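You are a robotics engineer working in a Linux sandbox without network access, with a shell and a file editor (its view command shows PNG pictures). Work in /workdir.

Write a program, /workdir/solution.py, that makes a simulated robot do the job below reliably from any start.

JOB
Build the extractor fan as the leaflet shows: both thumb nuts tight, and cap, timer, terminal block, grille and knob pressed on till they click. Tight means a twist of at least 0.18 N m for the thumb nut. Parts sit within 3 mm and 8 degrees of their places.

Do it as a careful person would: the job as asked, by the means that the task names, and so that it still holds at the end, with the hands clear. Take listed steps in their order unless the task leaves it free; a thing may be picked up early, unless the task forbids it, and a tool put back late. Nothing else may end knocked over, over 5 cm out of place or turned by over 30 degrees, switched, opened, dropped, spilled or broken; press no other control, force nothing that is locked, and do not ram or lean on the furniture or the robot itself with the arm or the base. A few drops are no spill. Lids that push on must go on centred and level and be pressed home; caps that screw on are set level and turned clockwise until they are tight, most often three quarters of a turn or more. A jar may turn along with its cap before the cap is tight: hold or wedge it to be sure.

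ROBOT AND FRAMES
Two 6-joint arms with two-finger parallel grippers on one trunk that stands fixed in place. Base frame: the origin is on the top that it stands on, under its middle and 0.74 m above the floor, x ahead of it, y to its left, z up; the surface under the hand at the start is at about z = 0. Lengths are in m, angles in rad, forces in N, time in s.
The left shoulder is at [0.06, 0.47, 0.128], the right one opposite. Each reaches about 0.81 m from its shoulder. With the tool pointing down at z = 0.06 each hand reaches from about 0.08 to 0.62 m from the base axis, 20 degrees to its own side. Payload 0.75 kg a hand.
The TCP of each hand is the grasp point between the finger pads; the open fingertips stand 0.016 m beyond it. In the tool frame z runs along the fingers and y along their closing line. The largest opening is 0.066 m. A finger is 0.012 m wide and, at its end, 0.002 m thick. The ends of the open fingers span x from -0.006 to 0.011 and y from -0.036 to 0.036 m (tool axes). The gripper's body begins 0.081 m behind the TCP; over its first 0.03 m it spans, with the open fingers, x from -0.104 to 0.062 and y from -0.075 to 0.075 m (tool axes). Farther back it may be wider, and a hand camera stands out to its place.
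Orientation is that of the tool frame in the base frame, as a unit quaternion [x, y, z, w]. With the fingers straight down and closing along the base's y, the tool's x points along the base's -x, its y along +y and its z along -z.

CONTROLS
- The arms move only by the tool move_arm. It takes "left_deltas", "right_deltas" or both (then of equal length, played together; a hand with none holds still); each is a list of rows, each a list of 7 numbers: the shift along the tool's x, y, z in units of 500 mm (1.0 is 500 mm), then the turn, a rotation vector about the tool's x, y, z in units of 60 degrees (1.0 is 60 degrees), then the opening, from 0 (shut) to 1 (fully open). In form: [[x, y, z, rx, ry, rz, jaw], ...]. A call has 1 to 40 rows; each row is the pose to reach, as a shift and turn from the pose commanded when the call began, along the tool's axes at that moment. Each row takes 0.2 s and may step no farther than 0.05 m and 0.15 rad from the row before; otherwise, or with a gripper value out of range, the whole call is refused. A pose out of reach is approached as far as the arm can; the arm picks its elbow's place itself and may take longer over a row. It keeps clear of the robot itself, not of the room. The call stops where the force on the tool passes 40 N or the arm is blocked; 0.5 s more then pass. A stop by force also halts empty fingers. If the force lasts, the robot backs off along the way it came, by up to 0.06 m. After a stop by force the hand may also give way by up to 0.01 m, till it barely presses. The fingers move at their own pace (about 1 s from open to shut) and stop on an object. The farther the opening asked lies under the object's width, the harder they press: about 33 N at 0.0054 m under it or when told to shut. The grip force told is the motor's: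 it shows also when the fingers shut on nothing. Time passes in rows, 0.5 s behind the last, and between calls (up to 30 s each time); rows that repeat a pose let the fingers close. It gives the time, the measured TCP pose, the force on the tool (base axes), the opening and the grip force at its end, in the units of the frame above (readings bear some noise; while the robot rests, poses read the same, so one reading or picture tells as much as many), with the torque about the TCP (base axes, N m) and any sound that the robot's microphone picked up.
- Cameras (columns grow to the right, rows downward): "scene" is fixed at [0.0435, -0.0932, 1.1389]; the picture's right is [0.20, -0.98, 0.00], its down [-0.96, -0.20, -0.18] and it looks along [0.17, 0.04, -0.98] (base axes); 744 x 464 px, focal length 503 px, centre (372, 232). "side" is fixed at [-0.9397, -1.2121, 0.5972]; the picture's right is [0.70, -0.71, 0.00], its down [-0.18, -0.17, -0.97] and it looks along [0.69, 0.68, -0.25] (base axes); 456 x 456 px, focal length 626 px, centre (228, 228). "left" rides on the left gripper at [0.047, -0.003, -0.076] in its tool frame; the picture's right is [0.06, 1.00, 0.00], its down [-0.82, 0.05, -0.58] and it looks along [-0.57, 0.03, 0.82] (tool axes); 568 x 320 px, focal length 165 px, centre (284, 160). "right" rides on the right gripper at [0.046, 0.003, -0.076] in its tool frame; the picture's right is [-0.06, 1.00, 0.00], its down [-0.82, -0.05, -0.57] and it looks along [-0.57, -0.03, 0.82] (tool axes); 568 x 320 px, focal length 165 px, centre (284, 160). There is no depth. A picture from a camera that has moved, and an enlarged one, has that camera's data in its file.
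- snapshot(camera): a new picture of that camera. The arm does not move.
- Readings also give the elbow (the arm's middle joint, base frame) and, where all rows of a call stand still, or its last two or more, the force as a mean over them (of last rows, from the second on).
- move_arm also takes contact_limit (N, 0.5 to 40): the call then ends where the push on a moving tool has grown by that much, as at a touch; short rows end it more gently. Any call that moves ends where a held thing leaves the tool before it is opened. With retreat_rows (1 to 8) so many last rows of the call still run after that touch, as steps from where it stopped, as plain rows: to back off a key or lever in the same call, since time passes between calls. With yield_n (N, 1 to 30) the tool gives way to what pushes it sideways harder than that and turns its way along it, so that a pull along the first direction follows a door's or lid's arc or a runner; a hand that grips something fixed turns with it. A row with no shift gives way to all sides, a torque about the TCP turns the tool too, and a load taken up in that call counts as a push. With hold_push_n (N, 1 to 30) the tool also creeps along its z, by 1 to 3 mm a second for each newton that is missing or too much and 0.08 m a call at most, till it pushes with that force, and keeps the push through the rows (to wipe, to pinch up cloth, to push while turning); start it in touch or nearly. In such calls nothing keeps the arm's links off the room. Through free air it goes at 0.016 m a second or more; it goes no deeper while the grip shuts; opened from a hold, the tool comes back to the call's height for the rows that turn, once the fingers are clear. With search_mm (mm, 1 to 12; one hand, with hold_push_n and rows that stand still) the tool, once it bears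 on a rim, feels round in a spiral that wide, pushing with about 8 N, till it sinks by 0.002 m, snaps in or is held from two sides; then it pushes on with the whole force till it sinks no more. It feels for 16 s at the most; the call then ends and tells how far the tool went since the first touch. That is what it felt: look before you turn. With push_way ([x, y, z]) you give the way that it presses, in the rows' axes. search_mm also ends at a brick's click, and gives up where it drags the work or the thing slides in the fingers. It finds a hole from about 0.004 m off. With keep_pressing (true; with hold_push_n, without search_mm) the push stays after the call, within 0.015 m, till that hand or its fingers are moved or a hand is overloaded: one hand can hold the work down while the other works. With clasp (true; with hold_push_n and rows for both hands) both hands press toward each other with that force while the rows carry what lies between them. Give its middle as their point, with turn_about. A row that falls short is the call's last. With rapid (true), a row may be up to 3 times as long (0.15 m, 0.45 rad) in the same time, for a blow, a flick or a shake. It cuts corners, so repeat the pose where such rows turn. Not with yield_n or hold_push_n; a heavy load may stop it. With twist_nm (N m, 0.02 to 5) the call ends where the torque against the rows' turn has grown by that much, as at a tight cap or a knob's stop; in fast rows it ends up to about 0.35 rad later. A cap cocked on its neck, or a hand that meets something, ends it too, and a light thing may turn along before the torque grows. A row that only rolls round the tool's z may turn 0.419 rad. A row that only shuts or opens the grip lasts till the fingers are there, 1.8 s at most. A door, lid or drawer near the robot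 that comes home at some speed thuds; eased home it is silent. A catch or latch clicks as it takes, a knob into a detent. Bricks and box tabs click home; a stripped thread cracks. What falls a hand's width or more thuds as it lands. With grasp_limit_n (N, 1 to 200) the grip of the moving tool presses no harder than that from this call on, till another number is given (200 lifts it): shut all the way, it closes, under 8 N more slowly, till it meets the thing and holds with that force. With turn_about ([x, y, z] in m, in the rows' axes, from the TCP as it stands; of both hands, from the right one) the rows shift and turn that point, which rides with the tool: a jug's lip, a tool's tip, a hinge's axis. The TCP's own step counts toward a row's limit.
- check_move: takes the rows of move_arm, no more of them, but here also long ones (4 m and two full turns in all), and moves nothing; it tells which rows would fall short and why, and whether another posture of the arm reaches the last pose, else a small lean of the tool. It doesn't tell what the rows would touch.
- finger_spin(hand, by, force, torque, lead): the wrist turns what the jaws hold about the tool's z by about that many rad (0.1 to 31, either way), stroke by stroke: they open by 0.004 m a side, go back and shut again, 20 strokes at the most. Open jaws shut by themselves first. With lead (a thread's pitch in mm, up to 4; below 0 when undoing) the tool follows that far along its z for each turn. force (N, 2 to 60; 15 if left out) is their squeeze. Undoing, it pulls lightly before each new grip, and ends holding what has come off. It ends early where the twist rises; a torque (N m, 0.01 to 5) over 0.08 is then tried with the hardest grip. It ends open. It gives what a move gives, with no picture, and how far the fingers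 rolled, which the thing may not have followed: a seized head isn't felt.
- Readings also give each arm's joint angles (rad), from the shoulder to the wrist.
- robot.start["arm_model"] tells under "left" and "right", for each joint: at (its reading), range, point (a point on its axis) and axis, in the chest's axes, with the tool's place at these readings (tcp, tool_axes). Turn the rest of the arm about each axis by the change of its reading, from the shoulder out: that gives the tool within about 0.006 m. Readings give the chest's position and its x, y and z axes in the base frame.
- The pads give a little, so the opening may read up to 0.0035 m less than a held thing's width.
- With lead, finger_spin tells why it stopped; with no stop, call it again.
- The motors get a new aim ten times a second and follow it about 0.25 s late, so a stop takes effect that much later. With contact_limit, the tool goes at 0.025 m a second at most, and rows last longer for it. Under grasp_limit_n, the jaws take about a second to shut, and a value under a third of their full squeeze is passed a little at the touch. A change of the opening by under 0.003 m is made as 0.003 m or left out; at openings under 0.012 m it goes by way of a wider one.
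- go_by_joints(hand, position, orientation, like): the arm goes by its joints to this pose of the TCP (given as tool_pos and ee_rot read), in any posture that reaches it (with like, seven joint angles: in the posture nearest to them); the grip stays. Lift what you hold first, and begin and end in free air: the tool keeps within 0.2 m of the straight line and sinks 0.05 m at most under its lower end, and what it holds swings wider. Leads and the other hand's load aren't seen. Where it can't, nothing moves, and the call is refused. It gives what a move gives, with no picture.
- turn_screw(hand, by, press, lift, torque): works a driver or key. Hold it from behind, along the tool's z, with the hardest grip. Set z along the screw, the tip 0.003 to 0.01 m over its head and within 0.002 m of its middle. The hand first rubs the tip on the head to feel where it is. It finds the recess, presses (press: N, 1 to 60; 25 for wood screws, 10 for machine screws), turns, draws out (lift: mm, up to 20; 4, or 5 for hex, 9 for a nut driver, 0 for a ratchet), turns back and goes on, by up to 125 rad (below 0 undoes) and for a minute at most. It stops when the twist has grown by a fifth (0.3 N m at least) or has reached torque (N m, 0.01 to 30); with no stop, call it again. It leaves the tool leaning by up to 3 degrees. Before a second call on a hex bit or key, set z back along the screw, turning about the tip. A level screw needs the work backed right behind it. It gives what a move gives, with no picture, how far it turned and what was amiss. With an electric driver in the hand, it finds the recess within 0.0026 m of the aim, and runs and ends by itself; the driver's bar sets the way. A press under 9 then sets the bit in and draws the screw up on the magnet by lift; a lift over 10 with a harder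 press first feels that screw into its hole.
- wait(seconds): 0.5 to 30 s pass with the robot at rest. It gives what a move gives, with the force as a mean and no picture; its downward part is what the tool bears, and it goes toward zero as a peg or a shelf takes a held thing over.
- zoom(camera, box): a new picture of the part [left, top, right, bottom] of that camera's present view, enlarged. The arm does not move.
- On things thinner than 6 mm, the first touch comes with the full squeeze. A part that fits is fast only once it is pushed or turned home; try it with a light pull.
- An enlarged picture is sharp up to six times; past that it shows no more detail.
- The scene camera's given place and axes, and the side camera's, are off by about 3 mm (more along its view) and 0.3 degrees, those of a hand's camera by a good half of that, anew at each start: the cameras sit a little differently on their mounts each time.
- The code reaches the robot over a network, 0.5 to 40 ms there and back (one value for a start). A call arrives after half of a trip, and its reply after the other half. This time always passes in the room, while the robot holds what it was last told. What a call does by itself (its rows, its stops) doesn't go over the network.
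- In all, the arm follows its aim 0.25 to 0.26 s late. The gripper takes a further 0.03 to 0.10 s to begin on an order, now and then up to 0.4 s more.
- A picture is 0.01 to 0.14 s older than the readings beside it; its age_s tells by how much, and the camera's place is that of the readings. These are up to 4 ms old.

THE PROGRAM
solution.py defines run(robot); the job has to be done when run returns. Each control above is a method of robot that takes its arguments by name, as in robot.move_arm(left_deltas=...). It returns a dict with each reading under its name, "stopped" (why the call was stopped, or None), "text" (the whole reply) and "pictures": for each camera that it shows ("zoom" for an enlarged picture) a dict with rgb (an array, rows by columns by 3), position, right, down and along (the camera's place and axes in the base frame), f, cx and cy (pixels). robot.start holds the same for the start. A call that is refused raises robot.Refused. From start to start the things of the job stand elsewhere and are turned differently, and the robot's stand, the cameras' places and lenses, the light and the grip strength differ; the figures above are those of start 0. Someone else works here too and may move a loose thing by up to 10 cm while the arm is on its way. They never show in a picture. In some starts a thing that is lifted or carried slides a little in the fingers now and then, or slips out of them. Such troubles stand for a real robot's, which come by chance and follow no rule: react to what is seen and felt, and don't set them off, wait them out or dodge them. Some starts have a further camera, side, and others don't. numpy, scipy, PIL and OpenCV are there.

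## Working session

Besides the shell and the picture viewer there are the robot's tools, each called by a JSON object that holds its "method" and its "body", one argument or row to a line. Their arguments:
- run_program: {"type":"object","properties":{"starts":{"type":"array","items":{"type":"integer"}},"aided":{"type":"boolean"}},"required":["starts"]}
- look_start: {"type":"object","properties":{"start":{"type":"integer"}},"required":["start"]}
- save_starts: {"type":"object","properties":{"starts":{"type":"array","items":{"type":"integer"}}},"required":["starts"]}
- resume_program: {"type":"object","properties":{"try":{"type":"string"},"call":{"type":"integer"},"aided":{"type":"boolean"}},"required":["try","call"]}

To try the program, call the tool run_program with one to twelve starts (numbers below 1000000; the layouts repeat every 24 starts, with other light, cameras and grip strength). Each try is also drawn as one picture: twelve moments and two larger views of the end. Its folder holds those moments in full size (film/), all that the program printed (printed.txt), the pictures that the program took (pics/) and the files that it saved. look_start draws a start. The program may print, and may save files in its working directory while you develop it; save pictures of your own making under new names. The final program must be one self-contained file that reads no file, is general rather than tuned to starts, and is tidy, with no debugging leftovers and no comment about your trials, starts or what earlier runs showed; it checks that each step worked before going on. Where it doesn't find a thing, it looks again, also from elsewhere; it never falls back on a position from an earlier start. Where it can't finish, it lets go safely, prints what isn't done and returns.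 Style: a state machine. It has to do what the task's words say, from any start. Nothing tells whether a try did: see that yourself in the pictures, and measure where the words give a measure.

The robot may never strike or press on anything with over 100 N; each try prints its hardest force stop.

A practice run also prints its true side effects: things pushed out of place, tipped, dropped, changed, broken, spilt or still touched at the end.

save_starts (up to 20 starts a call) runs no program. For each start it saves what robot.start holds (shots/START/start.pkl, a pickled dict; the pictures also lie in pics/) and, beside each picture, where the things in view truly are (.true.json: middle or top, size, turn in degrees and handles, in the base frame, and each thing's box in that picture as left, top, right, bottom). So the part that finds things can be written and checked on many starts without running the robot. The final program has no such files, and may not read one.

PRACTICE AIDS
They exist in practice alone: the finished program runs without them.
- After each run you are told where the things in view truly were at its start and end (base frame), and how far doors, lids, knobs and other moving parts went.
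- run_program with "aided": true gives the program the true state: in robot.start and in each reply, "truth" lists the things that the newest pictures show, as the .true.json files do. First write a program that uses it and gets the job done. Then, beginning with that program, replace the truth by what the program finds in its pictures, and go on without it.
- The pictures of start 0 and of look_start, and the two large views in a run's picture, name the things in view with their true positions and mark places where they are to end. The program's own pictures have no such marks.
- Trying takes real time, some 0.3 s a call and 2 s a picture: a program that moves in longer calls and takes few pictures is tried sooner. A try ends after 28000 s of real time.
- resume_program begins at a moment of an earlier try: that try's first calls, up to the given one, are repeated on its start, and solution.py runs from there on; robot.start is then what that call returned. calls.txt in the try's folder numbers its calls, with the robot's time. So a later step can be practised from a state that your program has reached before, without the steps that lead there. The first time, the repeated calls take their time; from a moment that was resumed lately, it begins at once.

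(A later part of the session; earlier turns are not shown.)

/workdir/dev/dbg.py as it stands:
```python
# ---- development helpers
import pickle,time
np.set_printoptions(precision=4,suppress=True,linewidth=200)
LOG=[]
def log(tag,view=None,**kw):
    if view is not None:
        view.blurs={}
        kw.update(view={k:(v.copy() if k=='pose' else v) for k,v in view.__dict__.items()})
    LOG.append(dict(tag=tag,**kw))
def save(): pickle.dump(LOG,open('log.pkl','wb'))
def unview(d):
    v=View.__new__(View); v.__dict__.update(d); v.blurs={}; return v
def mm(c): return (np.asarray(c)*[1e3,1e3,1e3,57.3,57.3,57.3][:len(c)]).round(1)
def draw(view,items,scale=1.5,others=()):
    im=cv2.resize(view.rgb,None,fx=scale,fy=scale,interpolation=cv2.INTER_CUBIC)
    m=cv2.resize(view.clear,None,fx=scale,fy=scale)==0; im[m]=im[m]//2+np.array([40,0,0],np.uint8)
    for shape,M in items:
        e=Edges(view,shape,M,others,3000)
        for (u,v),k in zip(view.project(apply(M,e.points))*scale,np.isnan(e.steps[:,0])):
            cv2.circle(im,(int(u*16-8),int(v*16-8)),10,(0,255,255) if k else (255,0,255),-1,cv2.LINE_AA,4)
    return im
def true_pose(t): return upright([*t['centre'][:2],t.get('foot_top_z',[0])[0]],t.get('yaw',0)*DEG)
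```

```bash
cd /workdir; ls; wc -l src/*.py; cat mk.sh; cat src/a_math.py
```

```text
dev
mk.sh
pics
runs
shots
solution.py
src
start0
   78 src/a_math.py
  343 src/b_vision.py
   97 src/c_shapes.py
  315 src/d_arm.py
  209 src/e_parts.py
  323 src/f_bench.py
  407 src/g_job.py
 1772 total
#!/bin/bash
# mk.sh [run call]: a traced program, optionally resuming at a state of an earlier run
cd /workdir; cat src/[a-z]_*.py dev/dbg.py > dev/core.py; cat dev/core.py dev/trace.py > solution.py
if [ -n "$1" ]; then python - "$@" <<'P'
import sys,pickle,glob,zlib,base64
d=glob.glob(f'runs/{sys.argv[1]}*')[0]; S,st=pickle.load(open(d+'/states.pkl','rb'))
c=[s for s in S if s[0]==int(sys.argv[2]) and (len(sys.argv)<4 or s[1]==sys.argv[3])][0]
open('solution.py','a').write('import zlib,base64\nRESUME=zlib.decompress(base64.b64decode(%r))\n'%base64.b64encode(zlib.compress(pickle.dumps((*c,st)))))
print(d,c[:2])
P
fi
[ -f dev/extra.py ] && cat dev/extra.py >> solution.py
python -c "import solution"
import contextlib
import functools
import itertools

import cv2
import numpy as np
from numpy.linalg import inv, norm
from scipy.spatial.transform import Rotation

MM = 1e-3
DEG = np.pi / 180
UP = np.array([0., 0., 1.])


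# ---------------------------------------------------------------- poses

def frame(axes=None, origin=(0, 0, 0)):
    pose = np.eye(4)
    if axes is not None:
        pose[:3, :3] = axes
    pose[:3, 3] = origin
    return pose


def turn(vector):
    return cv2.Rodrigues(np.asarray(vector, float))[0]


def turn_y(angle):
    c, s = np.cos(angle), np.sin(angle)
    return np.array([[c, 0, s], [0, 1, 0], [-s, 0, c]])


def turn_z(angle):
    c, s = np.cos(angle), np.sin(angle)
    return np.array([[c, -s, 0], [s, c, 0], [0, 0, 1]])


def apply(pose, points):
    return np.asarray(points) @ pose[:3, :3].T + pose[:3, 3]


def moved(pose, change):
    """The pose shifted by change[:3] and turned about its own origin by change[3:]."""
    return frame(turn(change[3:]) @ pose[:3, :3], pose[:3, 3] + change[:3])


def between(a, b):
    """The change that takes pose a to pose b."""
    spin = Rotation.from_matrix(b[:3, :3] @ a[:3, :3].T).as_rotvec()
    return np.r_[b[:3, 3] - a[:3, 3], spin]


def raised(pose, height):
    return frame(pose[:3, :3], pose[:3, 3] + height * UP)


def upright(origin, yaw=0.):
    return frame(turn_z(yaw), origin)


def yaw_of(pose):
    return np.arctan2(pose[1, 0] - pose[0, 1], pose[0, 0] + pose[1, 1])


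def tilt_of(pose):
    return np.arccos(np.clip(pose[2, 2], -1, 1))


def wrapped(angle):
    return (angle + np.pi) % (2 * np.pi) - np.pi


def tool_pose(origin, yaw=0., lean=0.):
    """Fingers down, the camera behind them as seen along yaw; lean > 0 lowers the camera's side."""
    return frame(turn_z(yaw) @ turn_y(np.pi - lean), origin)
```

```bash
cd /workdir; cat src/b_vision.py
```

```text
# ---------------------------------------------------------------- fitting shapes to pictures

ANY = (np.nan,) * 3     # the colour of a surface that mirrors its surroundings


class View:
    """A picture and the pose of its camera."""

    def __init__(self, picture):
        self.rgb = picture['rgb']
        self.focal = picture['f']
        self.centre = np.array([picture['cx'], picture['cy']])
        axes = np.array([picture['right'], picture['down'], picture['along']]).T
        self.told = frame(Rotation.from_matrix(axes).as_matrix(), picture['position'])
        self.pose = self.told
        self.size = np.array(self.rgb.shape[1::-1])
        self.clear = np.ones(self.rgb.shape[:2], np.uint8)
        self.blurs = {}

    def blurred(self, sigma):
        if sigma not in self.blurs:
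            self.blurs[sigma] = cv2.GaussianBlur(self.rgb.astype('f4'), (0, 0), sigma)
        return self.blurs[sigma]

    def project(self, points):
        local = (np.asarray(points) - self.pose[:3, 3]) @ self.pose[:3, :3]
        return self.focal * local[..., :2] / np.maximum(local[..., 2:], MM) + self.centre

    def rays(self, pixels):
        flat = (np.asarray(pixels, float) - self.centre) / self.focal
        return np.concatenate([flat, np.ones_like(flat[..., :1])], -1) @ self.pose[:3, :3].T

    def at_height(self, pixels, height):
        rays, eye = self.rays(pixels), self.pose[:3, 3]
        return eye + rays * (height - eye[2]) / rays[..., 2:]

    def sample(self, pixels, sigma):
        grid = (pixels.reshape(len(pixels), -1, 2) - .5).astype('f4')
        values = cv2.remap(self.blurred(sigma), grid, None, cv2.INTER_LINEAR,
                           borderMode=cv2.BORDER_REPLICATE)
        return values.reshape(pixels.shape[:-1] + (3,))

    def shows(self, pixels):
        cell = np.floor(pixels).astype(int)
        good = ((cell > 2) & (cell < self.size - 3)).all(1)
        good[good] = self.clear[cell[good, 1], cell[good, 0]] > 0
        return good

    def cover(self, points, margin=0):
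        """Mark the convex hull of these points as hidden."""
        hull = cv2.convexHull(np.clip(self.project(points), -2e4, 2e4).astype('i4'))
        cv2.fillConvexPoly(self.clear, hull, 0)
        if margin:
            cv2.polylines(self.clear, [hull], True, 0, 2 * margin)


class Shape:
    """A solid made of boxes and turned profiles (given in mm), with points along its edges."""

    def __init__(self, spacing=1.):
        self.spacing = spacing
        self.boxes, self.cones = np.zeros((0, 11)), np.zeros((0, 10))
        self.points, self.tangents, self.soft = np.zeros((0, 3)), np.zeros((0, 3)), np.zeros(0, bool)

    def steps(self, length):
        count = max(2, int(length / self.spacing))
        return (np.arange(count) + .5) / count

    def add_edge(self, points, tangents, soft=False):
        self.points = np.vstack([self.points, points * MM])
        self.soft = np.r_[self.soft, [soft] * len(points)]
        self.tangents = np.vstack([self.tangents, np.broadcast_to(tangents, points.shape)])

    def line(self, a, b):
        self.add_edge(a + self.steps(norm(b - a))[:, None] * (b - a), (b - a) / norm(b - a))

    def circle(self, x, y, radius, z, soft):
        angle = self.steps(2 * np.pi * radius) * 2 * np.pi
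        c, s = np.cos(angle), np.sin(angle)
        self.add_edge(np.c_[x + radius * c, y + radius * s, z + 0 * c], np.c_[-s, c, 0 * c], soft)

    def box(self, x, y, dx, dy, z0, z1, colour, yaw=0., edges='top foot sides'):
        """edges may name: top, ridge (the long edges of the top), foot, sides."""
        sizes = np.array([x, y, (z0 + z1) / 2, dx / 2, dy / 2, (z1 - z0) / 2]) * MM
        self.boxes = np.vstack([self.boxes, [*sizes, np.cos(yaw), np.sin(yaw), *colour]])
        corners = [turn_z(yaw) @ [a * dx / 2, b * dy / 2, 0] + [x, y, 0]
                   for a, b in ((1, 1), (-1, 1), (-1, -1), (1, -1))]
        for k, (a, b) in enumerate(zip(corners, corners[1:] + corners)):
            if 'top' in edges or 'ridge' in edges and k % 2 == (dx < dy):
                self.line(a + z1 * UP, b + z1 * UP)
            if 'foot' in edges:
                self.line(a + z0 * UP, b + z0 * UP)
            if 'sides' in edges:
                self.line(a + z0 * UP, a + z1 * UP)
        return self

    def lathe(self, profile, colour, x=0., y=0., soft=(), outlined=True):
        """profile: (radius, z[, colour from here on]), from the outer foot up and inward.

        soft lists the corners of the profile that show only where they form the contour."""
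        for a, b in zip(profile, profile[1:]):
            colour = a[2] if len(a) > 2 else colour
            sizes = np.array([x, y, *a[:2], *b[:2]]) * MM
            self.cones = np.vstack([self.cones, [*sizes, outlined, *colour]])
        for k, (radius, z, *_) in enumerate(profile):
            if outlined and radius > 0:
                self.circle(x, y, radius, z, k in soft)
        return self

    def outline(self, eye):
        """Edge points and tangents, with the contours of the round sides as seen from eye."""
        points, tangents = [self.points], [self.tangents]
        for x, y, r0, z0, r1, z1, outlined in self.cones[:, :7]:
            if not outlined or z1 - z0 < 2 * MM:
                continue
            slope = (r1 - r0) / (z1 - z0)
            cosine = (r0 + slope * (eye[2] - z0)) / np.hypot(eye[0] - x, eye[1] - y)
            if abs(cosine) > .98:
                continue
            t = self.steps((z1 - z0) / MM)
            for sign in (-1, 1):
                angle = np.arctan2(eye[1] - y, eye[0] - x) + sign * np.arccos(cosine)
                c, s, radius = np.cos(angle), np.sin(angle), r0 + t * (r1 - r0)
                points.append(np.c_[x + radius * c, y + radius * s, z0 + t * (z1 - z0)])
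                tangents.append(np.tile([slope * c, slope * s, 1], (len(t), 1)))
        return np.vstack(points), np.vstack(tangents)

    def distance(self, points):
        """How far each point is from the solid."""
        offset = points[:, None] - self.boxes[:, :3]
        x, y, z, c, s = *offset.transpose(2, 0, 1), *self.boxes[:, 6:8].T
        beyond = np.abs(np.stack([c * x + s * y, c * y - s * x, z], -1)) - self.boxes[:, 3:6]
        x, y, r0, z0, r1, z1 = self.cones[:, :6].T
        radius = np.hypot(points[:, :1] - x, points[:, 1:2] - y)
        aside = np.maximum(np.minimum(r0, r1) - radius, radius - np.maximum(r0, r1))
        above = points[:, 2:] - np.maximum(z0, z1)
        return np.c_[norm(np.maximum(beyond, 0), axis=2),
                     np.hypot(np.maximum(aside, 0), np.maximum(above, 0))].min(1)

    def cast(self, eye, rays):
        """Depth, normal and colour of the first surface that each ray meets."""
        depth = np.full(len(rays), np.inf)
        normal, colour = np.zeros((len(rays), 3)), np.full((len(rays), 3), np.nan)
        with np.errstate(divide='ignore', invalid='ignore'):
            for solids, hit in ((self.boxes, hit_boxes), (self.cones, hit_cones)):
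                if len(solids):
                    new_depth, new_normal, which = hit(solids, eye, rays)
                    nearer = new_depth < depth
                    depth[nearer], normal[nearer] = new_depth[nearer], new_normal[nearer]
                    colour[nearer] = solids[which[nearer], -3:]
        return depth, normal, colour


class Squashed:
    """A shape pressed thinner along one axis."""

    def __init__(self, shape, axis, ratio):
        self.shape, self.points, self.soft = shape, shape.points, shape.soft
        self.squash = np.eye(3) - (1 - ratio) * np.outer(axis, axis)

    def outline(self, eye):
        return [vectors @ self.squash for vectors in self.shape.outline(eye @ inv(self.squash))]

    def cast(self, eye, rays):
        return self.shape.cast(eye @ inv(self.squash), rays @ inv(self.squash))


def hit_boxes(boxes, eye, rays):
    c, s = boxes[:, 6], boxes[:, 7]
    x, y, z = (eye - boxes[:, :3]).T
    dx, dy, dz = rays.T[..., None]
    start = np.array([c * x + s * y, c * y - s * x, z])[:, None]
    way = np.array([c * dx + s * dy, c * dy - s * dx, dz + 0 * c])
    middle, half = -start / way, boxes[:, 3:6].T[:, None] / np.abs(way)
    near = middle - half
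    depth = near.max(0)
    depth[~((depth < (middle + half).min(0)) & (depth > 0))] = np.inf
    i, which = np.arange(len(rays)), depth.argmin(1)
    face = near[:, i, which].argmax(0)
    nx, ny, nz = np.eye(3)[face].T * -np.sign(way[face, i, which])
    c, s = c[which], s[which]
    return depth[i, which], np.c_[c * nx - s * ny, s * nx + c * ny, nz], which


def hit_cones(cones, eye, rays):
    x, y, r0, z0, r1, z1 = cones[:, :6].T
    x, y = eye[0] - x, eye[1] - y
    dx, dy, dz = rays.T[..., None]
    flat = np.abs(z1 - z0) < 1e-7
    slope = np.where(flat, 0, (r1 - r0) / (z1 - z0))
    r = r0 + slope * (eye[2] - z0)
    a, b = dx * dx + dy * dy - (slope * dz) ** 2, x * dx + y * dy - r * slope * dz
    root = np.sqrt(b * b - a * (x * x + y * y - r * r))
    depth = np.where(flat, (z0 - eye[2]) / dz, (-b - np.sign(z1 - z0) * root) / a)
    x, y, z = x + depth * dx, y + depth * dy, eye[2] + depth * dz
    r = np.hypot(x, y)
    within = np.where(flat, (r - r0) * (r - r1), (z - z0) * (z - z1)) <= 0
    depth = np.where(within & (depth > 0), depth, np.inf)
    i, which = np.arange(len(rays)), depth.argmin(1)
    length = np.hypot(r1 - r0, z1 - z0)
    outward = ((z1 - z0) / length)[which] / r[i, which]
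    normal = np.c_[x[i, which] * outward, y[i, which] * outward, ((r0 - r1) / length)[which]]
    return depth[i, which], normal, which


class Edges:
    """The edge points of a shape that a view shows, and the change of colour expected across them."""

    def __init__(self, view, shape, pose, others=(), limit=1400):
        self.view = view
        eye = apply(inv(pose), view.pose[:3, 3])
        self.points, self.tangents = shape.outline(eye)
        self.index = np.arange(len(self.points))
        self.steps = np.zeros_like(self.points)
        ahead = (apply(pose, self.points) - view.pose[:3, 3]) @ view.pose[:3, 2]
        seen = np.flatnonzero(view.shows(view.project(apply(pose, self.points))) & (ahead > .01))
        if len(seen) > limit:
            seen = seen[np.linspace(0, len(seen) - 1, limit).astype(int)]
        self.keep(seen)
        if not len(seen):
            return
        ahead = ahead[seen]
        pixels, along, across = self.drawn(pose)
        beside = np.vstack([pixels + 1.2 * across, pixels - 1.2 * across])
        depth, normal, colour = shape.cast(eye, view.rays(beside) @ pose[:3, :3])
        colour *= .55 + .45 * np.clip(normal @ pose[2, :3], -.3, 1)[:, None]
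        depth, step = depth.reshape(2, -1), colour[:len(seen)] - colour[len(seen):]
        slack = .5 * MM + 8 * ahead / view.focal
        with np.errstate(invalid='ignore', divide='ignore'):
            contour = ~(np.abs(depth[0] - depth[1]) < 2 * slack)
            faint = norm(step, axis=1) < 12
            self.steps = step / norm(step, axis=1)[:, None]
        self.steps[faint] = np.nan
        curved = self.index >= len(shape.points)
        soft = np.r_[shape.soft, True][np.where(curved, -1, self.index)]
        good = (np.abs(depth.min(0) - ahead) < slack + 7 * MM * curved) & (contour | ~(faint | soft))
        beside = np.vstack([pixels + 3 * across, pixels - 3 * across])
        for other, place in others:
            depth = other.cast(apply(inv(place), view.pose[:3, 3]), view.rays(beside) @ place[:3, :3])[0]
            good &= depth.reshape(2, -1).min(0) > ahead - MM
        self.keep(good)

    def __len__(self):
        return len(self.points)

    def keep(self, which):
        self.points, self.tangents = self.points[which], self.tangents[which]
        self.steps, self.index = self.steps[which], self.index[which]

    def drawn(self, pose):
        """Pixels, with the directions along and across the edge."""
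        pixels = self.view.project(apply(pose, self.points))
        along = self.view.project(apply(pose, self.points + .1 * MM * self.tangents)) - pixels
        along /= norm(along, axis=1)[:, None] + 1e-12
        return pixels, along, along[:, ::-1] * [1, -1]

    def contrast(self, a, b):
        """How well the colours on the two sides (point, place, rgb) agree with an edge."""
        expected = ((a - b) * np.nan_to_num(self.steps)[:, None]).sum(-1)
        value = np.where(np.isnan(self.steps[:, :1]), .8 * norm(a - b, axis=-1), expected)
        return np.maximum(value, 0) / ((a + b).mean(-1) / 2 + 60)

    def match(self, pose, reach):
        """Look for the picture's edge within about reach pixels across each point."""
        pixels, along, self.across = self.drawn(pose)
        cell = max(1, round(reach / 6))
        count = int(np.ceil(reach / cell)) + 2
        offsets = np.arange(-count, count + 1) * float(cell)
        line = pixels[:, None] + offsets[:, None] * self.across[:, None]
        colour = sum(self.view.sample(line + k * along[:, None], .7 * cell) for k in (-2, 0, 2)) / 3
        value, offsets = self.contrast(colour[:, 2:], colour[:, :-2]), offsets[2:-2]
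        before, peak, after = value[:, :-2], value[:, 1:-1], value[:, 2:]
        merit = (peak > before) * (peak >= after) * peak / (peak + .15) * np.exp(-.75 * (offsets / reach) ** 2)
        i, j = np.arange(len(self)), merit.argmax(1)
        before, peak, after = before[i, j], peak[i, j], after[i, j]
        fine = np.clip(.5 * (before - after) / np.minimum(before - 2 * peak + after, -1e-9), -.5, .5)
        self.found = pixels + (offsets[j] + cell * fine)[:, None] * self.across
        self.washed_out = colour.min((1, 2)) > 240
        self.weight = (merit[i, j] > 0) * peak ** 2 / (peak ** 2 + .06 ** 2)

    def misfit(self, pose):
        """Distances to the matched edges in pixels, and how they depend on a change of pose."""
        view, world = self.view, apply(pose, self.points)
        local = apply(inv(view.pose), world)
        slope = np.c_[self.across, -(self.across * local[:, :2]).sum(1) / local[:, 2]]
        slope = slope * (view.focal / local[:, 2:]) @ view.pose[:3, :3].T
        distance = ((self.found - view.project(world)) * self.across).sum(1)
        return distance, np.c_[slope, np.cross(world - pose[:3, 3], slope)]


def fit(views, shape, pose, spread, reaches=(10, 6, 4, 2.5, 2.5), others=(), prior=None, tolerance=1.6):
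    """Pull a shape onto the pictures' edges; spread is the doubt about each part of the prior pose,
    or a matrix whose columns are the changes that it may have undergone.

    Returns the pose, the share of its edges that were found, and its covariance."""
    prior = pose if prior is None else prior
    changes = np.diag(spread) if np.ndim(spread) == 1 else spread
    stiffness = inv(changes @ changes.T)
    drawn_at = None
    for reach in reaches:
        if drawn_at is None or np.abs(between(drawn_at, pose) * [1, 1, 1, .05, .05, .05]).max() > MM:
            edges = [e for e in (Edges(view, shape, pose, others) for view in views) if len(e)]
            drawn_at = pose
        if sum(map(len, edges)) < 12:
            return prior, 0., inv(stiffness)
        for edge in edges:
            edge.match(pose, reach)
        strength = np.concatenate([edge.weight for edge in edges])
        for width in (.6, .35, .35, .35):
            distance, slope = (np.concatenate(x) for x in zip(*(edge.misfit(pose) for edge in edges)))
            agree = strength / (1 + (distance / (reach * width)) ** 2) ** 2
            weight = agree * min(1, 60 / max(agree.sum(), 1)) / max(1, reach / 4) ** 2
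            normal = slope.T @ (slope * weight[:, None]) + stiffness
            pull = slope.T @ (weight * distance) + stiffness @ between(pose, prior)
            pose = moved(pose, np.linalg.solve(normal, pull))
    found = (strength / (1 + (distance / tolerance) ** 4)).sum()
    return pose, found / sum(len(edge) - .7 * edge.washed_out.sum() for edge in edges), inv(normal)


def best_shift(view, shape, pose, reach, others=()):
    """Slide the shape's edges over the picture; returns the best score and its shift in pixels."""
    edges = Edges(view, shape, pose, others, 300)
    if len(edges) < 10:
        return 0., np.zeros(2)
    pixels, _, across = edges.drawn(pose)
    cell = max(1.5, reach / 14)
    ticks = np.arange(-int(reach / cell), int(reach / cell) + 1) * cell
    shifts = np.stack(np.meshgrid(ticks, ticks), -1).reshape(-1, 2)
    sides = [view.sample((pixels + sign * cell * across)[:, None] + shifts, round(.7 * cell, 1))
             for sign in (1, -1)]
    value = edges.contrast(*sides)
    score = (value / (value + .12)).mean(0)
    return score.max(), shifts[score.argmax()]


def shifted_in(view, pose, shift):
    """The pose swung about the camera, so that it moves by shift in the picture."""
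    pixel = np.clip(view.project(pose[:3, 3]), 0, view.size)
    a, b = view.rays(pixel), view.rays(pixel + shift)
    swing, eye = turn(np.cross(a, b) / norm(a) / norm(b)), view.pose[:3, 3]
    return frame(swing, eye - swing @ eye) @ pose
```

```bash
cd /workdir; cat src/c_shapes.py
```

```text
# ---------------------------------------------------------------- the parts (sizes in mm)

GREY, FLOOR, DARK = (165, 165, 162), (135, 135, 132), (55, 55, 55)
BLUE, ORANGE, WHITE = (45, 95, 200), (225, 115, 35), (240, 238, 228)
RED, TEAL, BRASS, FOAM, HOLE = (205, 45, 40), (50, 150, 135), (200, 150, 40), (90, 130, 205), (5, 5, 5)
AXIS = (-24, 0)
STUDS = ((82, -62), (-82, 62))
KNOB_SHAFT = (52, 36.2)


def plate_shape():
    shape = Shape(2).box(0, 0, 198.4, 158.6, 4.5, 6, FLOOR)
    shape.box(7, -58, 53.3, 21.4, 6, 6.4, (70, 70, 70), edges='top')
    shape.lathe([(24.75, 6), (24.75, 13.1), (21.4, 13.1), (21.4, 6)], GREY, *AXIS)
    shape.lathe([(14.3, 6), (14.3, 16.2), (11.4, 16.2), (11.4, 6)], DARK, 66, -2)
    scroll = [turn_z((18 * k - 10) * DEG)[:2, 0] * (52.45 + k) + AXIS for k in range(16)]
    for a, b in zip(scroll, scroll[1:]):
        shape.box(*(a + b) / 2, norm(b - a) + .4, 2.9, 6, 44.5, GREY, np.arctan2(*(b - a)[::-1]), 'ridge')
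    for stud in STUDS:
        post = [(5.9, 6), (5.9, 64.1), (2.95, 64.1, ANY), (2.95, 79.2), (2, 80.2), (0, 80.2)]
        shape.lathe(post, GREY, *stud, soft=(2, 3))
    for sign in (1, -1):
        shape.box(0, sign * 73.3, 120, 2.2, 6, 13.3, GREY).box(sign * 93.3, 0, 2.2, 90, 6, 13.3, GREY)
        for y, dx, dy, colour in ((43, 26.7, 40.7, BLUE), (-33, 24.7, 16.7, ORANGE)):
            shape.box(66 + sign * (dx + 3.1) / 2, y, 3.1, dy + 6.2, 6, 14.1, colour)
            shape.box(66, y + sign * (dy + 3.1) / 2, dx + 6.2, 3.1, 6, 14.1, colour)
    return shape


def hood_shape():
    shape = Shape(1.5).box(0, 0, 200, 160, 0, 62, WHITE)
    shape.box(52, 24, 35.5, 84, 62, 76, WHITE, edges='top foot')
    shape.lathe([(33.25, 62), (33.25, 69), (29.6, 69), (29.6, 62)], WHITE, *AXIS)
    shape.lathe([(25.3, 62.05), (0, 62.05)], DARK, *AXIS)
    for yaw in (0, np.pi / 2):
        shape.box(*AXIS, 50.6, 3.8, 59, 62.1, WHITE, yaw, 'ridge')
    for stud in STUDS:
        shape.lathe([(3.85, 62.05), (0, 62.05)], DARK, *stud)
    return shape.lathe([(2.9, 76), (2.9, 84.3), (2.2, 85), (0, 85)], GREY, *KNOB_SHAFT, soft=(1,))


def motor_shape():
    body = [(21, 0), (21, 13.4, (80, 60, 20)), (21, 16, ANY), (21, 20.9, GREY), (19.9, 22, (215, 210, 200))]
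    shaft = [(7, 22, BRASS), (7, 24), (3, 24, ANY), (3, 50), (1.9, 51), (0, 51)]
    return Shape(.7).lathe(body + shaft, ANY)


def impeller_shape():
    return Shape(.7).lathe([(46, 2), (12.9, 2), (12.9, 18.5), (3.1, 18.5, HOLE), (3.1, 0)], DARK, soft=(1,))


def cap_shape():
    profile = [(10, 0), (10, 10.9, RED), (9.2, 12), (7.1, 12.9), (3.8, 13.6), (0, 13.8)]
    return Shape(.5).lathe(profile, (130, 25, 20), soft=(2, 3, 4))


def capacitor_shape():
    sleeve = (190, 190, 175)
    profile = [(11, 0), (11, 28.4, (30, 30, 30)), (11, 30, sleeve), (11, 37.4, WHITE), (0, 37.4)]
    return Shape(.5).lathe(profile, sleeve)


def terminal_shape():
    return Shape(.6).box(0, 0, 23.6, 15.6, .2, 27.8, ORANGE)


def timer_shape():
    return Shape(.7).box(0, 0, 25.6, 39.5, .2, 31.8, BLUE)


def add_nut(shape, x=0., y=0., z=0.):
    profile = [(13.5, 4.5), (13.5, 14.5), (13, 15, (75, 75, 72)), (3.27, 15, HOLE), (3.27, 4.5)]
    return shape.lathe([(radius, z + height, *colour) for radius, height, *colour in profile], (40, 40, 40), x, y)


def pad_shape():
    return Shape(1).lathe([(28.6, 0), (28.6, 16.4), (0, 16.4)], FOAM)


def knob_shape():
    return Shape(.5).lathe([(11, 0), (11, 13), (10, 14), (0, 14)], TEAL)


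def grille_shape():
    rings = [(radius, 20.75, (DARK, WHITE)[k % 2]) for k, radius in enumerate((33.65, 29.6, 25.6, 21.7, 17.6))]
    boss = [(14.5, 20.75, WHITE), (14.5, 33.2), (13, 35.5), (0, 35.5)]
    return Shape(.8).lathe([(37.9, 0), (37.9, 20.75)] + rings + boss, WHITE, soft=(7,))


def tray_shape(length, colour):
    shape = Shape(3).box(0, 0, length - 4, 246, 0, 4, colour, edges='')
    for sign in (1, -1):
        shape.box(sign * (length / 2 - 2), 0, 4, 250, 0, 12, colour, edges='ridge')
        shape.box(0, sign * 123, length, 4, 0, 12, colour, edges='ridge')
    return shape
```

```bash
cd /workdir; cat src/d_arm.py
```

```text
# ---------------------------------------------------------------- the arms

JOINT_LOW = np.array([-3.0, -1.78, .45, -3.0, .15, -2.98])
JOINT_HIGH = np.array([3.0, 1.19, 3.04, 3.0, 2.15, 2.98])
JOINT_STIFFNESS = np.array([43, 265, 227, 78, 37, 10.4])        # N m / rad
JOINT_DRAG = np.array([2, 14, 8.5, 3, 4, 4.5]) * 1e-3           # lag behind the aim from friction
UPPER_ARM, FOREARM, HAND = np.array([.05955, 0, .3]), .3, .2
FULL_OPENING = .066
# How far joint zeros, the arm's foot and the camera's mount may be from what the robot tells.
FLAW_SPREAD = np.r_[[.012] * 3, [.06] * 3, [.005] * 3, [.007] * 3, [.0017] * 3, [.003] * 3]
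PADS = np.array([3.5, 0, 10]) * MM                              # where the fingers pinch, in the tool's frame
TIP = np.array([4, 0, 16]) * MM
# A finger's cross-sections: z, from x, to x, and from y, to y beyond half the opening (mm).
FINGER = np.array([(16, -1.5, 9.5, -.3, 2), (0, -6.5, 12, .5, 6.5), (-20, -15, 16.5, 2.5, 16.5),
                   (-37, -22, 20.5, 4, 23), (-52, -28.5, 30, 5.5, 26), (-74, -24, 24, 6, 28)])
# The rail, the cameras, their bracket and the wrist, with a margin: ranges of x, y and z (mm).
HAND_BLOCKS = (((-32, 32), (-80, 80), (-110, -70)), ((32, 66), (-36, 36), (-95, -69)),
               ((-60, -32), (-36, 36), (-110, -78)), ((-119, -60), (-36, 36), (-140, -91)),
               ((-36, 36), (-40, 40), (-230, -124)))


def hand_at(point, yaw=0., lean=0.):
    """The tool's pose that puts the pads at this point."""
    return tool_pose(point, yaw, lean) @ frame(None, -PADS)


def finger_points(sections, opening, across=2):
    return np.array([(x, y + opening / 2 / MM, z) for z, x0, x1, y0, y1 in sections
                     for x in np.linspace(x0, x1, across) for y in (y0, y1)]) * MM


@functools.cache
def hand_points(opening):
    """Points all over the hand's surface."""
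    finger = finger_points(np.vstack([np.linspace(a, b, 4) for a, b in zip(FINGER, FINGER[1:])]), opening, 4)
    blocks = [np.array(list(itertools.product(*(np.linspace(a, b, (b - a) // 14 + 2) for a, b in block)))) * MM
              for block in HAND_BLOCKS]
    return np.vstack([finger, finger * [1, -1, 1], *blocks])


class Trouble(Exception):
    """A step did not go as it should."""


class Arm:
    """One arm and its camera. All poses are true ones: the readings corrected for the arm's flaws."""

    def __init__(self, robot, side):
        self.robot, self.side = robot, side
        self.sign = -1 if side == 'left' else 1
        self.shoulder = np.array([.06, -self.sign * .47, .128])
        self.flaws = np.zeros(18)
        self.sounds, self.shunned = '', []
        self.take(robot.start)
        self.jaw = self.opening
        self.aim = self.joints - self.sag(self.joints)
        self.heading, self.astray = np.zeros(6), False
        self.wide = View(robot.start['pictures'][side])
        self.mount = inv(self.told) @ self.wide.told

    # -- kinematics

    def chain(self, joints):
        """The ideal arm's tool pose, joint axes and points on them."""
        waist = turn_z(self.sign * joints[0])
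        upper = waist @ turn_y(joints[1])
        fore = upper @ turn_y(joints[2])
        rolled = fore @ turn_z(self.sign * joints[3])
        hand = rolled @ turn_y(joints[4]) @ turn_z(self.sign * joints[5])
        elbow = self.shoulder + upper @ UPPER_ARM
        wrist = elbow + FOREARM * fore[:, 2]
        axes = [self.sign * UP, waist[:, 1], waist[:, 1], self.sign * fore[:, 2], rolled[:, 1],
                self.sign * hand[:, 2]]
        points = [self.shoulder, self.shoulder, elbow, wrist, wrist, wrist]
        return frame(hand, wrist + HAND * hand[:, 2]), np.array(axes), np.array(points)

    def ideal_joints(self, pose):
        x, y, z = pose[:3, 3] - HAND * pose[:3, 2] - self.shoulder
        upper, crook = norm(UPPER_ARM), np.arctan2(UPPER_ARM[0], UPPER_ARM[2])
        span = np.clip(norm([x, y, z]), .02, upper + FOREARM - 1e-6)
        heading = np.arctan2(y, x)
        lift = np.arctan2(np.hypot(x, y), z) - crook - np.arccos(
            (upper ** 2 + span ** 2 - FOREARM ** 2) / (2 * upper * span))
        bend = np.pi + crook - np.arccos((upper ** 2 + FOREARM ** 2 - span ** 2) / (2 * upper * FOREARM))
        hand = (turn_z(heading) @ turn_y(lift + bend)).T @ pose[:3, :3]
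        return np.array([self.sign * heading, lift, bend, self.sign * np.arctan2(hand[1, 2], hand[0, 2]),
                         np.arccos(np.clip(hand[2, 2], -1, 1)),
                         self.sign * np.arctan2(hand[2, 1], -hand[2, 0])])

    def foot(self, flaws):
        return moved(frame(None, self.shoulder), flaws[6:12]) @ frame(None, -self.shoulder)

    def pose_at(self, joints, flaws=None):
        flaws = self.flaws if flaws is None else flaws
        return self.foot(flaws) @ self.chain(joints + flaws[:6])[0]

    def camera_at(self, joints, flaws=None):
        flaws = self.flaws if flaws is None else flaws
        return self.pose_at(joints, flaws) @ moved(self.mount, flaws[12:])

    def joints_for(self, pose):
        return self.ideal_joints(inv(self.foot(self.flaws)) @ pose) - self.flaws[:6]

    def reaches(self, pose, margin=0.):
        joints = self.joints_for(pose)
        return bool(((joints > JOINT_LOW + margin) & (joints < JOINT_HIGH - margin)).all())

    def strain(self, pose, margin=.15):
        """How awkward a pose is for the arm, or how like one that has gone wrong; infinite if out of reach."""
        joints = self.joints_for(pose)
        if not ((joints > JOINT_LOW + margin) & (joints < JOINT_HIGH - margin)).all():
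            return np.inf
        bent = .3 * joints[5] ** 2 + .5 * joints[3] ** 2 + 6 * max(joints[2] - 2.15, 0) ** 2 + 1.5 * (1 + pose[2, 2])
        return bent + sum(3 * np.exp(-np.square((joints - other) / .4).sum()) for other in self.shunned)

    def jacobian(self, joints):
        pose, axes, points = self.chain(joints + self.flaws[:6])
        return np.vstack([np.cross(axes, pose[:3, 3] - points).T, axes.T])

    def sag(self, joints):
        """How far the arm's own weight pulls the joints past their aim."""
        reach = norm((self.chain(joints)[2][3] - self.shoulder)[:2])
        return np.array([0, .038 * reach, .004, 0, 0, 0])

    @property
    def pose(self):
        return self.pose_at(self.joints)

    def hulls(self):
        """Sets of points whose convex hulls hold the foot, the links and the hand."""
        foot, corners = self.shoulder * [1, 1, 0], np.array(list(itertools.product((-.035, .035), repeat=3)))
        ends = [foot, *self.chain(self.joints)[2][1:4]]
        return [foot + [turn_z(k * np.pi / 6) @ [.105, 0, .02] for k in range(12)],
                *(np.vstack([a + corners, b + corners]) for a, b in zip(ends, ends[1:])),
                apply(self.pose, hand_points(FULL_OPENING))]

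    def drawn_in(self, pose, margin):
        """The pose, shifted toward the shoulder by as little as brings it within reach, or None."""
        way = (self.shoulder - pose[:3, 3]) * [1, 1, 0]
        poses = (frame(None, way / norm(way) * pull) @ pose for pull in np.arange(0, .061, .01))
        return next((pose for pose in poses if self.reaches(pose, margin)), None)

    # -- moving

    def take(self, reply):
        self.reply = reply
        self.told = frame(Rotation.from_quat(reply[self.side + '_ee_rot']).as_matrix(),
                          reply[self.side + '_tool_pos'])
        self.joints = self.ideal_joints(self.told)
        self.opening = reply[self.side + '_opening']
        self.sounds += ' '.join(line for line in reply['text'].splitlines() if line.startswith('heard'))

    def send(self, aims, **options):
        """Run the joints through these aims, in rows that the robot accepts."""
        rows, last = [], self.aim
        for aim in aims:
            change = between(self.chain(last)[0], self.chain(aim)[0])
            count = int(max(norm(change[:3]) / .04, norm(change[3:]) / .13)) + 1
            rows += list(np.linspace(last, aim, count + 1)[1:])
            last = aim
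        for first in range(0, len(rows), 22):
            origin, deltas = inv(self.chain(self.aim)[0]), []
            for self.aim in rows[first:first + 22]:
                change = between(np.eye(4), origin @ self.chain(self.aim)[0])
                deltas.append([*(change / np.repeat([.5, np.pi / 3], 3)).tolist(),
                               float(np.clip(self.jaw / FULL_OPENING, 0, 1))])
            self.take(self.robot.move_arm(**{self.side + '_deltas': deltas}, **options))
            if self.reply['stopped'] or 'out of reach' in self.reply['text']:
                self.lose_aim()
                raise Trouble(self.reply['stopped'] or 'a pose is out of reach')

    def travel(self, *poses, pace=.03):
        """Go through free air along straight lines, easing in and out."""
        way = [self.joints]
        for pose in poses:
            if not self.reaches(pose):
                raise Trouble('a pose is out of reach')
            start, goal = way[-1], self.joints_for(pose)
            origin = self.pose_at(start)[:3, 3]
            count = int(max(norm(pose[:3, 3] - origin) / pace, np.abs(goal - start).max() / (4 * pace))) + 2
            for t in np.linspace(0, 1, count + 1)[1:]:
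                t -= np.sin(2 * np.pi * t) / 12
                blend = start + t * (goal - start)
                straight = frame(self.pose_at(blend)[:3, :3], origin + t * (pose[:3, 3] - origin))
                joints = self.joints_for(straight)
                way.append(joints if self.reaches(straight) and np.abs(joints - blend).max() < 1 else blend)
        aims, lead = [], self.aim - self.joints + self.sag(self.joints)
        for before, joints in zip(way, way[1:]):
            lead = np.clip(lead + 8 * (joints - before), -JOINT_DRAG, JOINT_DRAG)
            aims.append(joints - self.sag(joints) + lead)
        self.send(aims + aims[-1:])
        self.heading = lead / JOINT_DRAG

    def creep(self, pose, pace=.002):
        """Go a short way from where the tool is, allowing for the friction in the joints."""
        change = self.joints_for(pose) - self.joints
        heading = np.where(np.abs(change) > 8e-4, np.sign(change), self.heading)
        start = self.aim + .7 * (heading - self.heading) * JOINT_DRAG
        count = int(norm(pose[:3, 3] - self.pose[:3, 3]) / pace) + 1
        self.heading = heading
        self.send([start + change * t for t in (*np.linspace(0, 1, count + 1)[1:], 1)])

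    def settle(self, pose, tolerance=.5 * MM, tries=4):
        """Come down to a pose from above, and correct until the tool is right over it."""
        if self.pose[2, 3] > pose[2, 3] + .012:
            self.travel(raised(pose, .008), pace=.012)
        self.creep(raised(pose, .004))
        for _ in range(tries):
            self.creep(frame(pose[:3, :3], [*pose[:2, 3], min(pose[2, 3], self.pose[2, 3] + .001)]))
            if norm((self.pose - pose)[:2, 3]) < tolerance:
                break

    def push(self, depth, force, pace=.002):
        """Go straight down by depth, then bear down with this force."""
        start, lead = self.pose, self.aim - self.joints
        down = self.joints_for(raised(start, -MM)) - self.joints
        heading = np.where(np.abs(down) > 4e-4, np.sign(down), self.heading)
        lead = lead + .7 * (heading - self.heading) * JOINT_DRAG
        self.heading = heading
        aims = [self.joints_for(raised(start, -d)) + lead for d in np.linspace(0, depth, int(depth / pace) + 2)[1:]]
        give = -self.jacobian(self.joints)[2] / JOINT_STIFFNESS
        aims += [aims[-1] + give * f for f in np.linspace(0, force, int(force / 3) + 2)[1:]]
        self.send(aims + aims[-1:])

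    def lower_to_touch(self, depth):
        """Go down in short steps, by depth at the most, until the tool lags as something bears it."""
        start = self.pose[2, 3]
        for asked in np.arange(.003, depth + .003, .003):
            self.push(.003, 0)
            if asked - (start - self.pose[2, 3]) > .0045:
                break

    def twist(self, angle):
        """Roll the hand clockwise about its own axis; returns the torque it then bears, friction included."""
        roll = self.sign * angle * np.eye(6)[5]
        self.heading[5] = self.sign
        self.send([self.aim + roll] * 2)
        lag = self.sign * (self.aim - self.joints)[5]
        return (self.reply[self.side + '_torque'][2] + lag * JOINT_STIFFNESS[5]) / 2

    def push_to_click(self, most):
        """Bear down harder and harder, by this much at the most; tells whether a click was heard."""
        for _ in range(most // 4):
            if 'snap' not in self.sounds:
                self.push(0, 4)
        return 'snap' in self.sounds

    def relax(self):
        """Stop bearing on whatever the tool touches."""
        self.heading = np.zeros(6)
        self.send([self.joints - self.sag(self.joints)] * 2)

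    def grip(self, opening, squeeze=200):
        self.jaw = opening
        self.send([self.aim] * 2, grasp_limit_n=squeeze)

    def lose_aim(self):
        """The robot has changed the arm's aim by itself: guess it until it can be set anew."""
        self.aim, self.heading, self.astray = self.joints - self.sag(self.joints), np.zeros(6), True

    def regain_aim(self):
        """In free air, set the aim to a known pose."""
        pose = self.chain(self.aim)[0]
        self.take(self.robot.go_by_joints(hand=self.side, position=pose[:3, 3].tolist(),
                                          orientation=Rotation.from_matrix(pose[:3, :3]).as_quat().tolist(),
                                          like=list(self.reply[self.side + '_joint angles'])))
        self.astray = False

    # -- looking

    def look(self, points=None):
        """A picture from the hand's camera, enlarged so that it just holds these points."""
        self.wide.pose = self.camera_at(self.joints)
        view = photograph(self.robot, self.side, self.wide, points)
        view.joints = self.ideal_joints(view.told @ inv(self.mount))
        view.pose, view.tool = self.camera_at(view.joints), self.pose_at(view.joints)
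        for sign in (1, -1):
            for k in range(len(FINGER) - 1):
                hull = finger_points(FINGER[k:k + 2] + [0, -1.5, 1.5, -.7, 1.5], self.opening)
                view.cover(apply(view.tool, hull * [1, sign, 1]), 2)
        return view

    def calibrate(self, sightings, landmark, doubt):
        """Find the arm's flaws, and the landmark's pose, from sightings of it.

        A sighting: joint readings, the landmark's pose before the camera, and a weight matrix."""
        spread = np.r_[FLAW_SPREAD, doubt]

        def misfit(scaled):
            flaws, pose = (scaled * spread)[:18], moved(landmark, (scaled * spread)[18:])
            return np.concatenate([scaled] + [weight @ between(pose, self.camera_at(joints, flaws) @ seen)
                                              for joints, seen, weight in sightings])

        scaled = np.r_[self.flaws / FLAW_SPREAD, np.zeros(6)]
        for _ in range(3):
            now = misfit(scaled)
            slope = np.array([misfit(scaled + 1e-3 * unit) - now for unit in np.eye(24)]).T / 1e-3
            scaled -= np.linalg.lstsq(slope, now, rcond=None)[0]
        self.flaws = (scaled * spread)[:18]
        return moved(landmark, (scaled * spread)[18:]), norm(misfit(scaled)[24:].reshape(-1, 6), axis=1)


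def photograph(robot, camera, wide, points=None):
    """A new picture, enlarged around these points; wide is the camera's whole view."""
    if points is not None:
        pixels = np.clip(wide.project(points), 0, wide.size)
        low, high = pixels.min(0), pixels.max(0)
        size = wide.size * np.clip(((high - low) / wide.size).max(), 1 / 6, 1)
        if size[0] < .95 * wide.size[0]:
            corner = np.clip((low + high - size) / 2, 0, wide.size - size)
            box = [int(x) for x in (*corner, *(corner + size))]
            return View(robot.zoom(camera=camera, box=box)['pictures']['zoom'])
    return View(robot.snapshot(camera=camera)['pictures'][camera])
```

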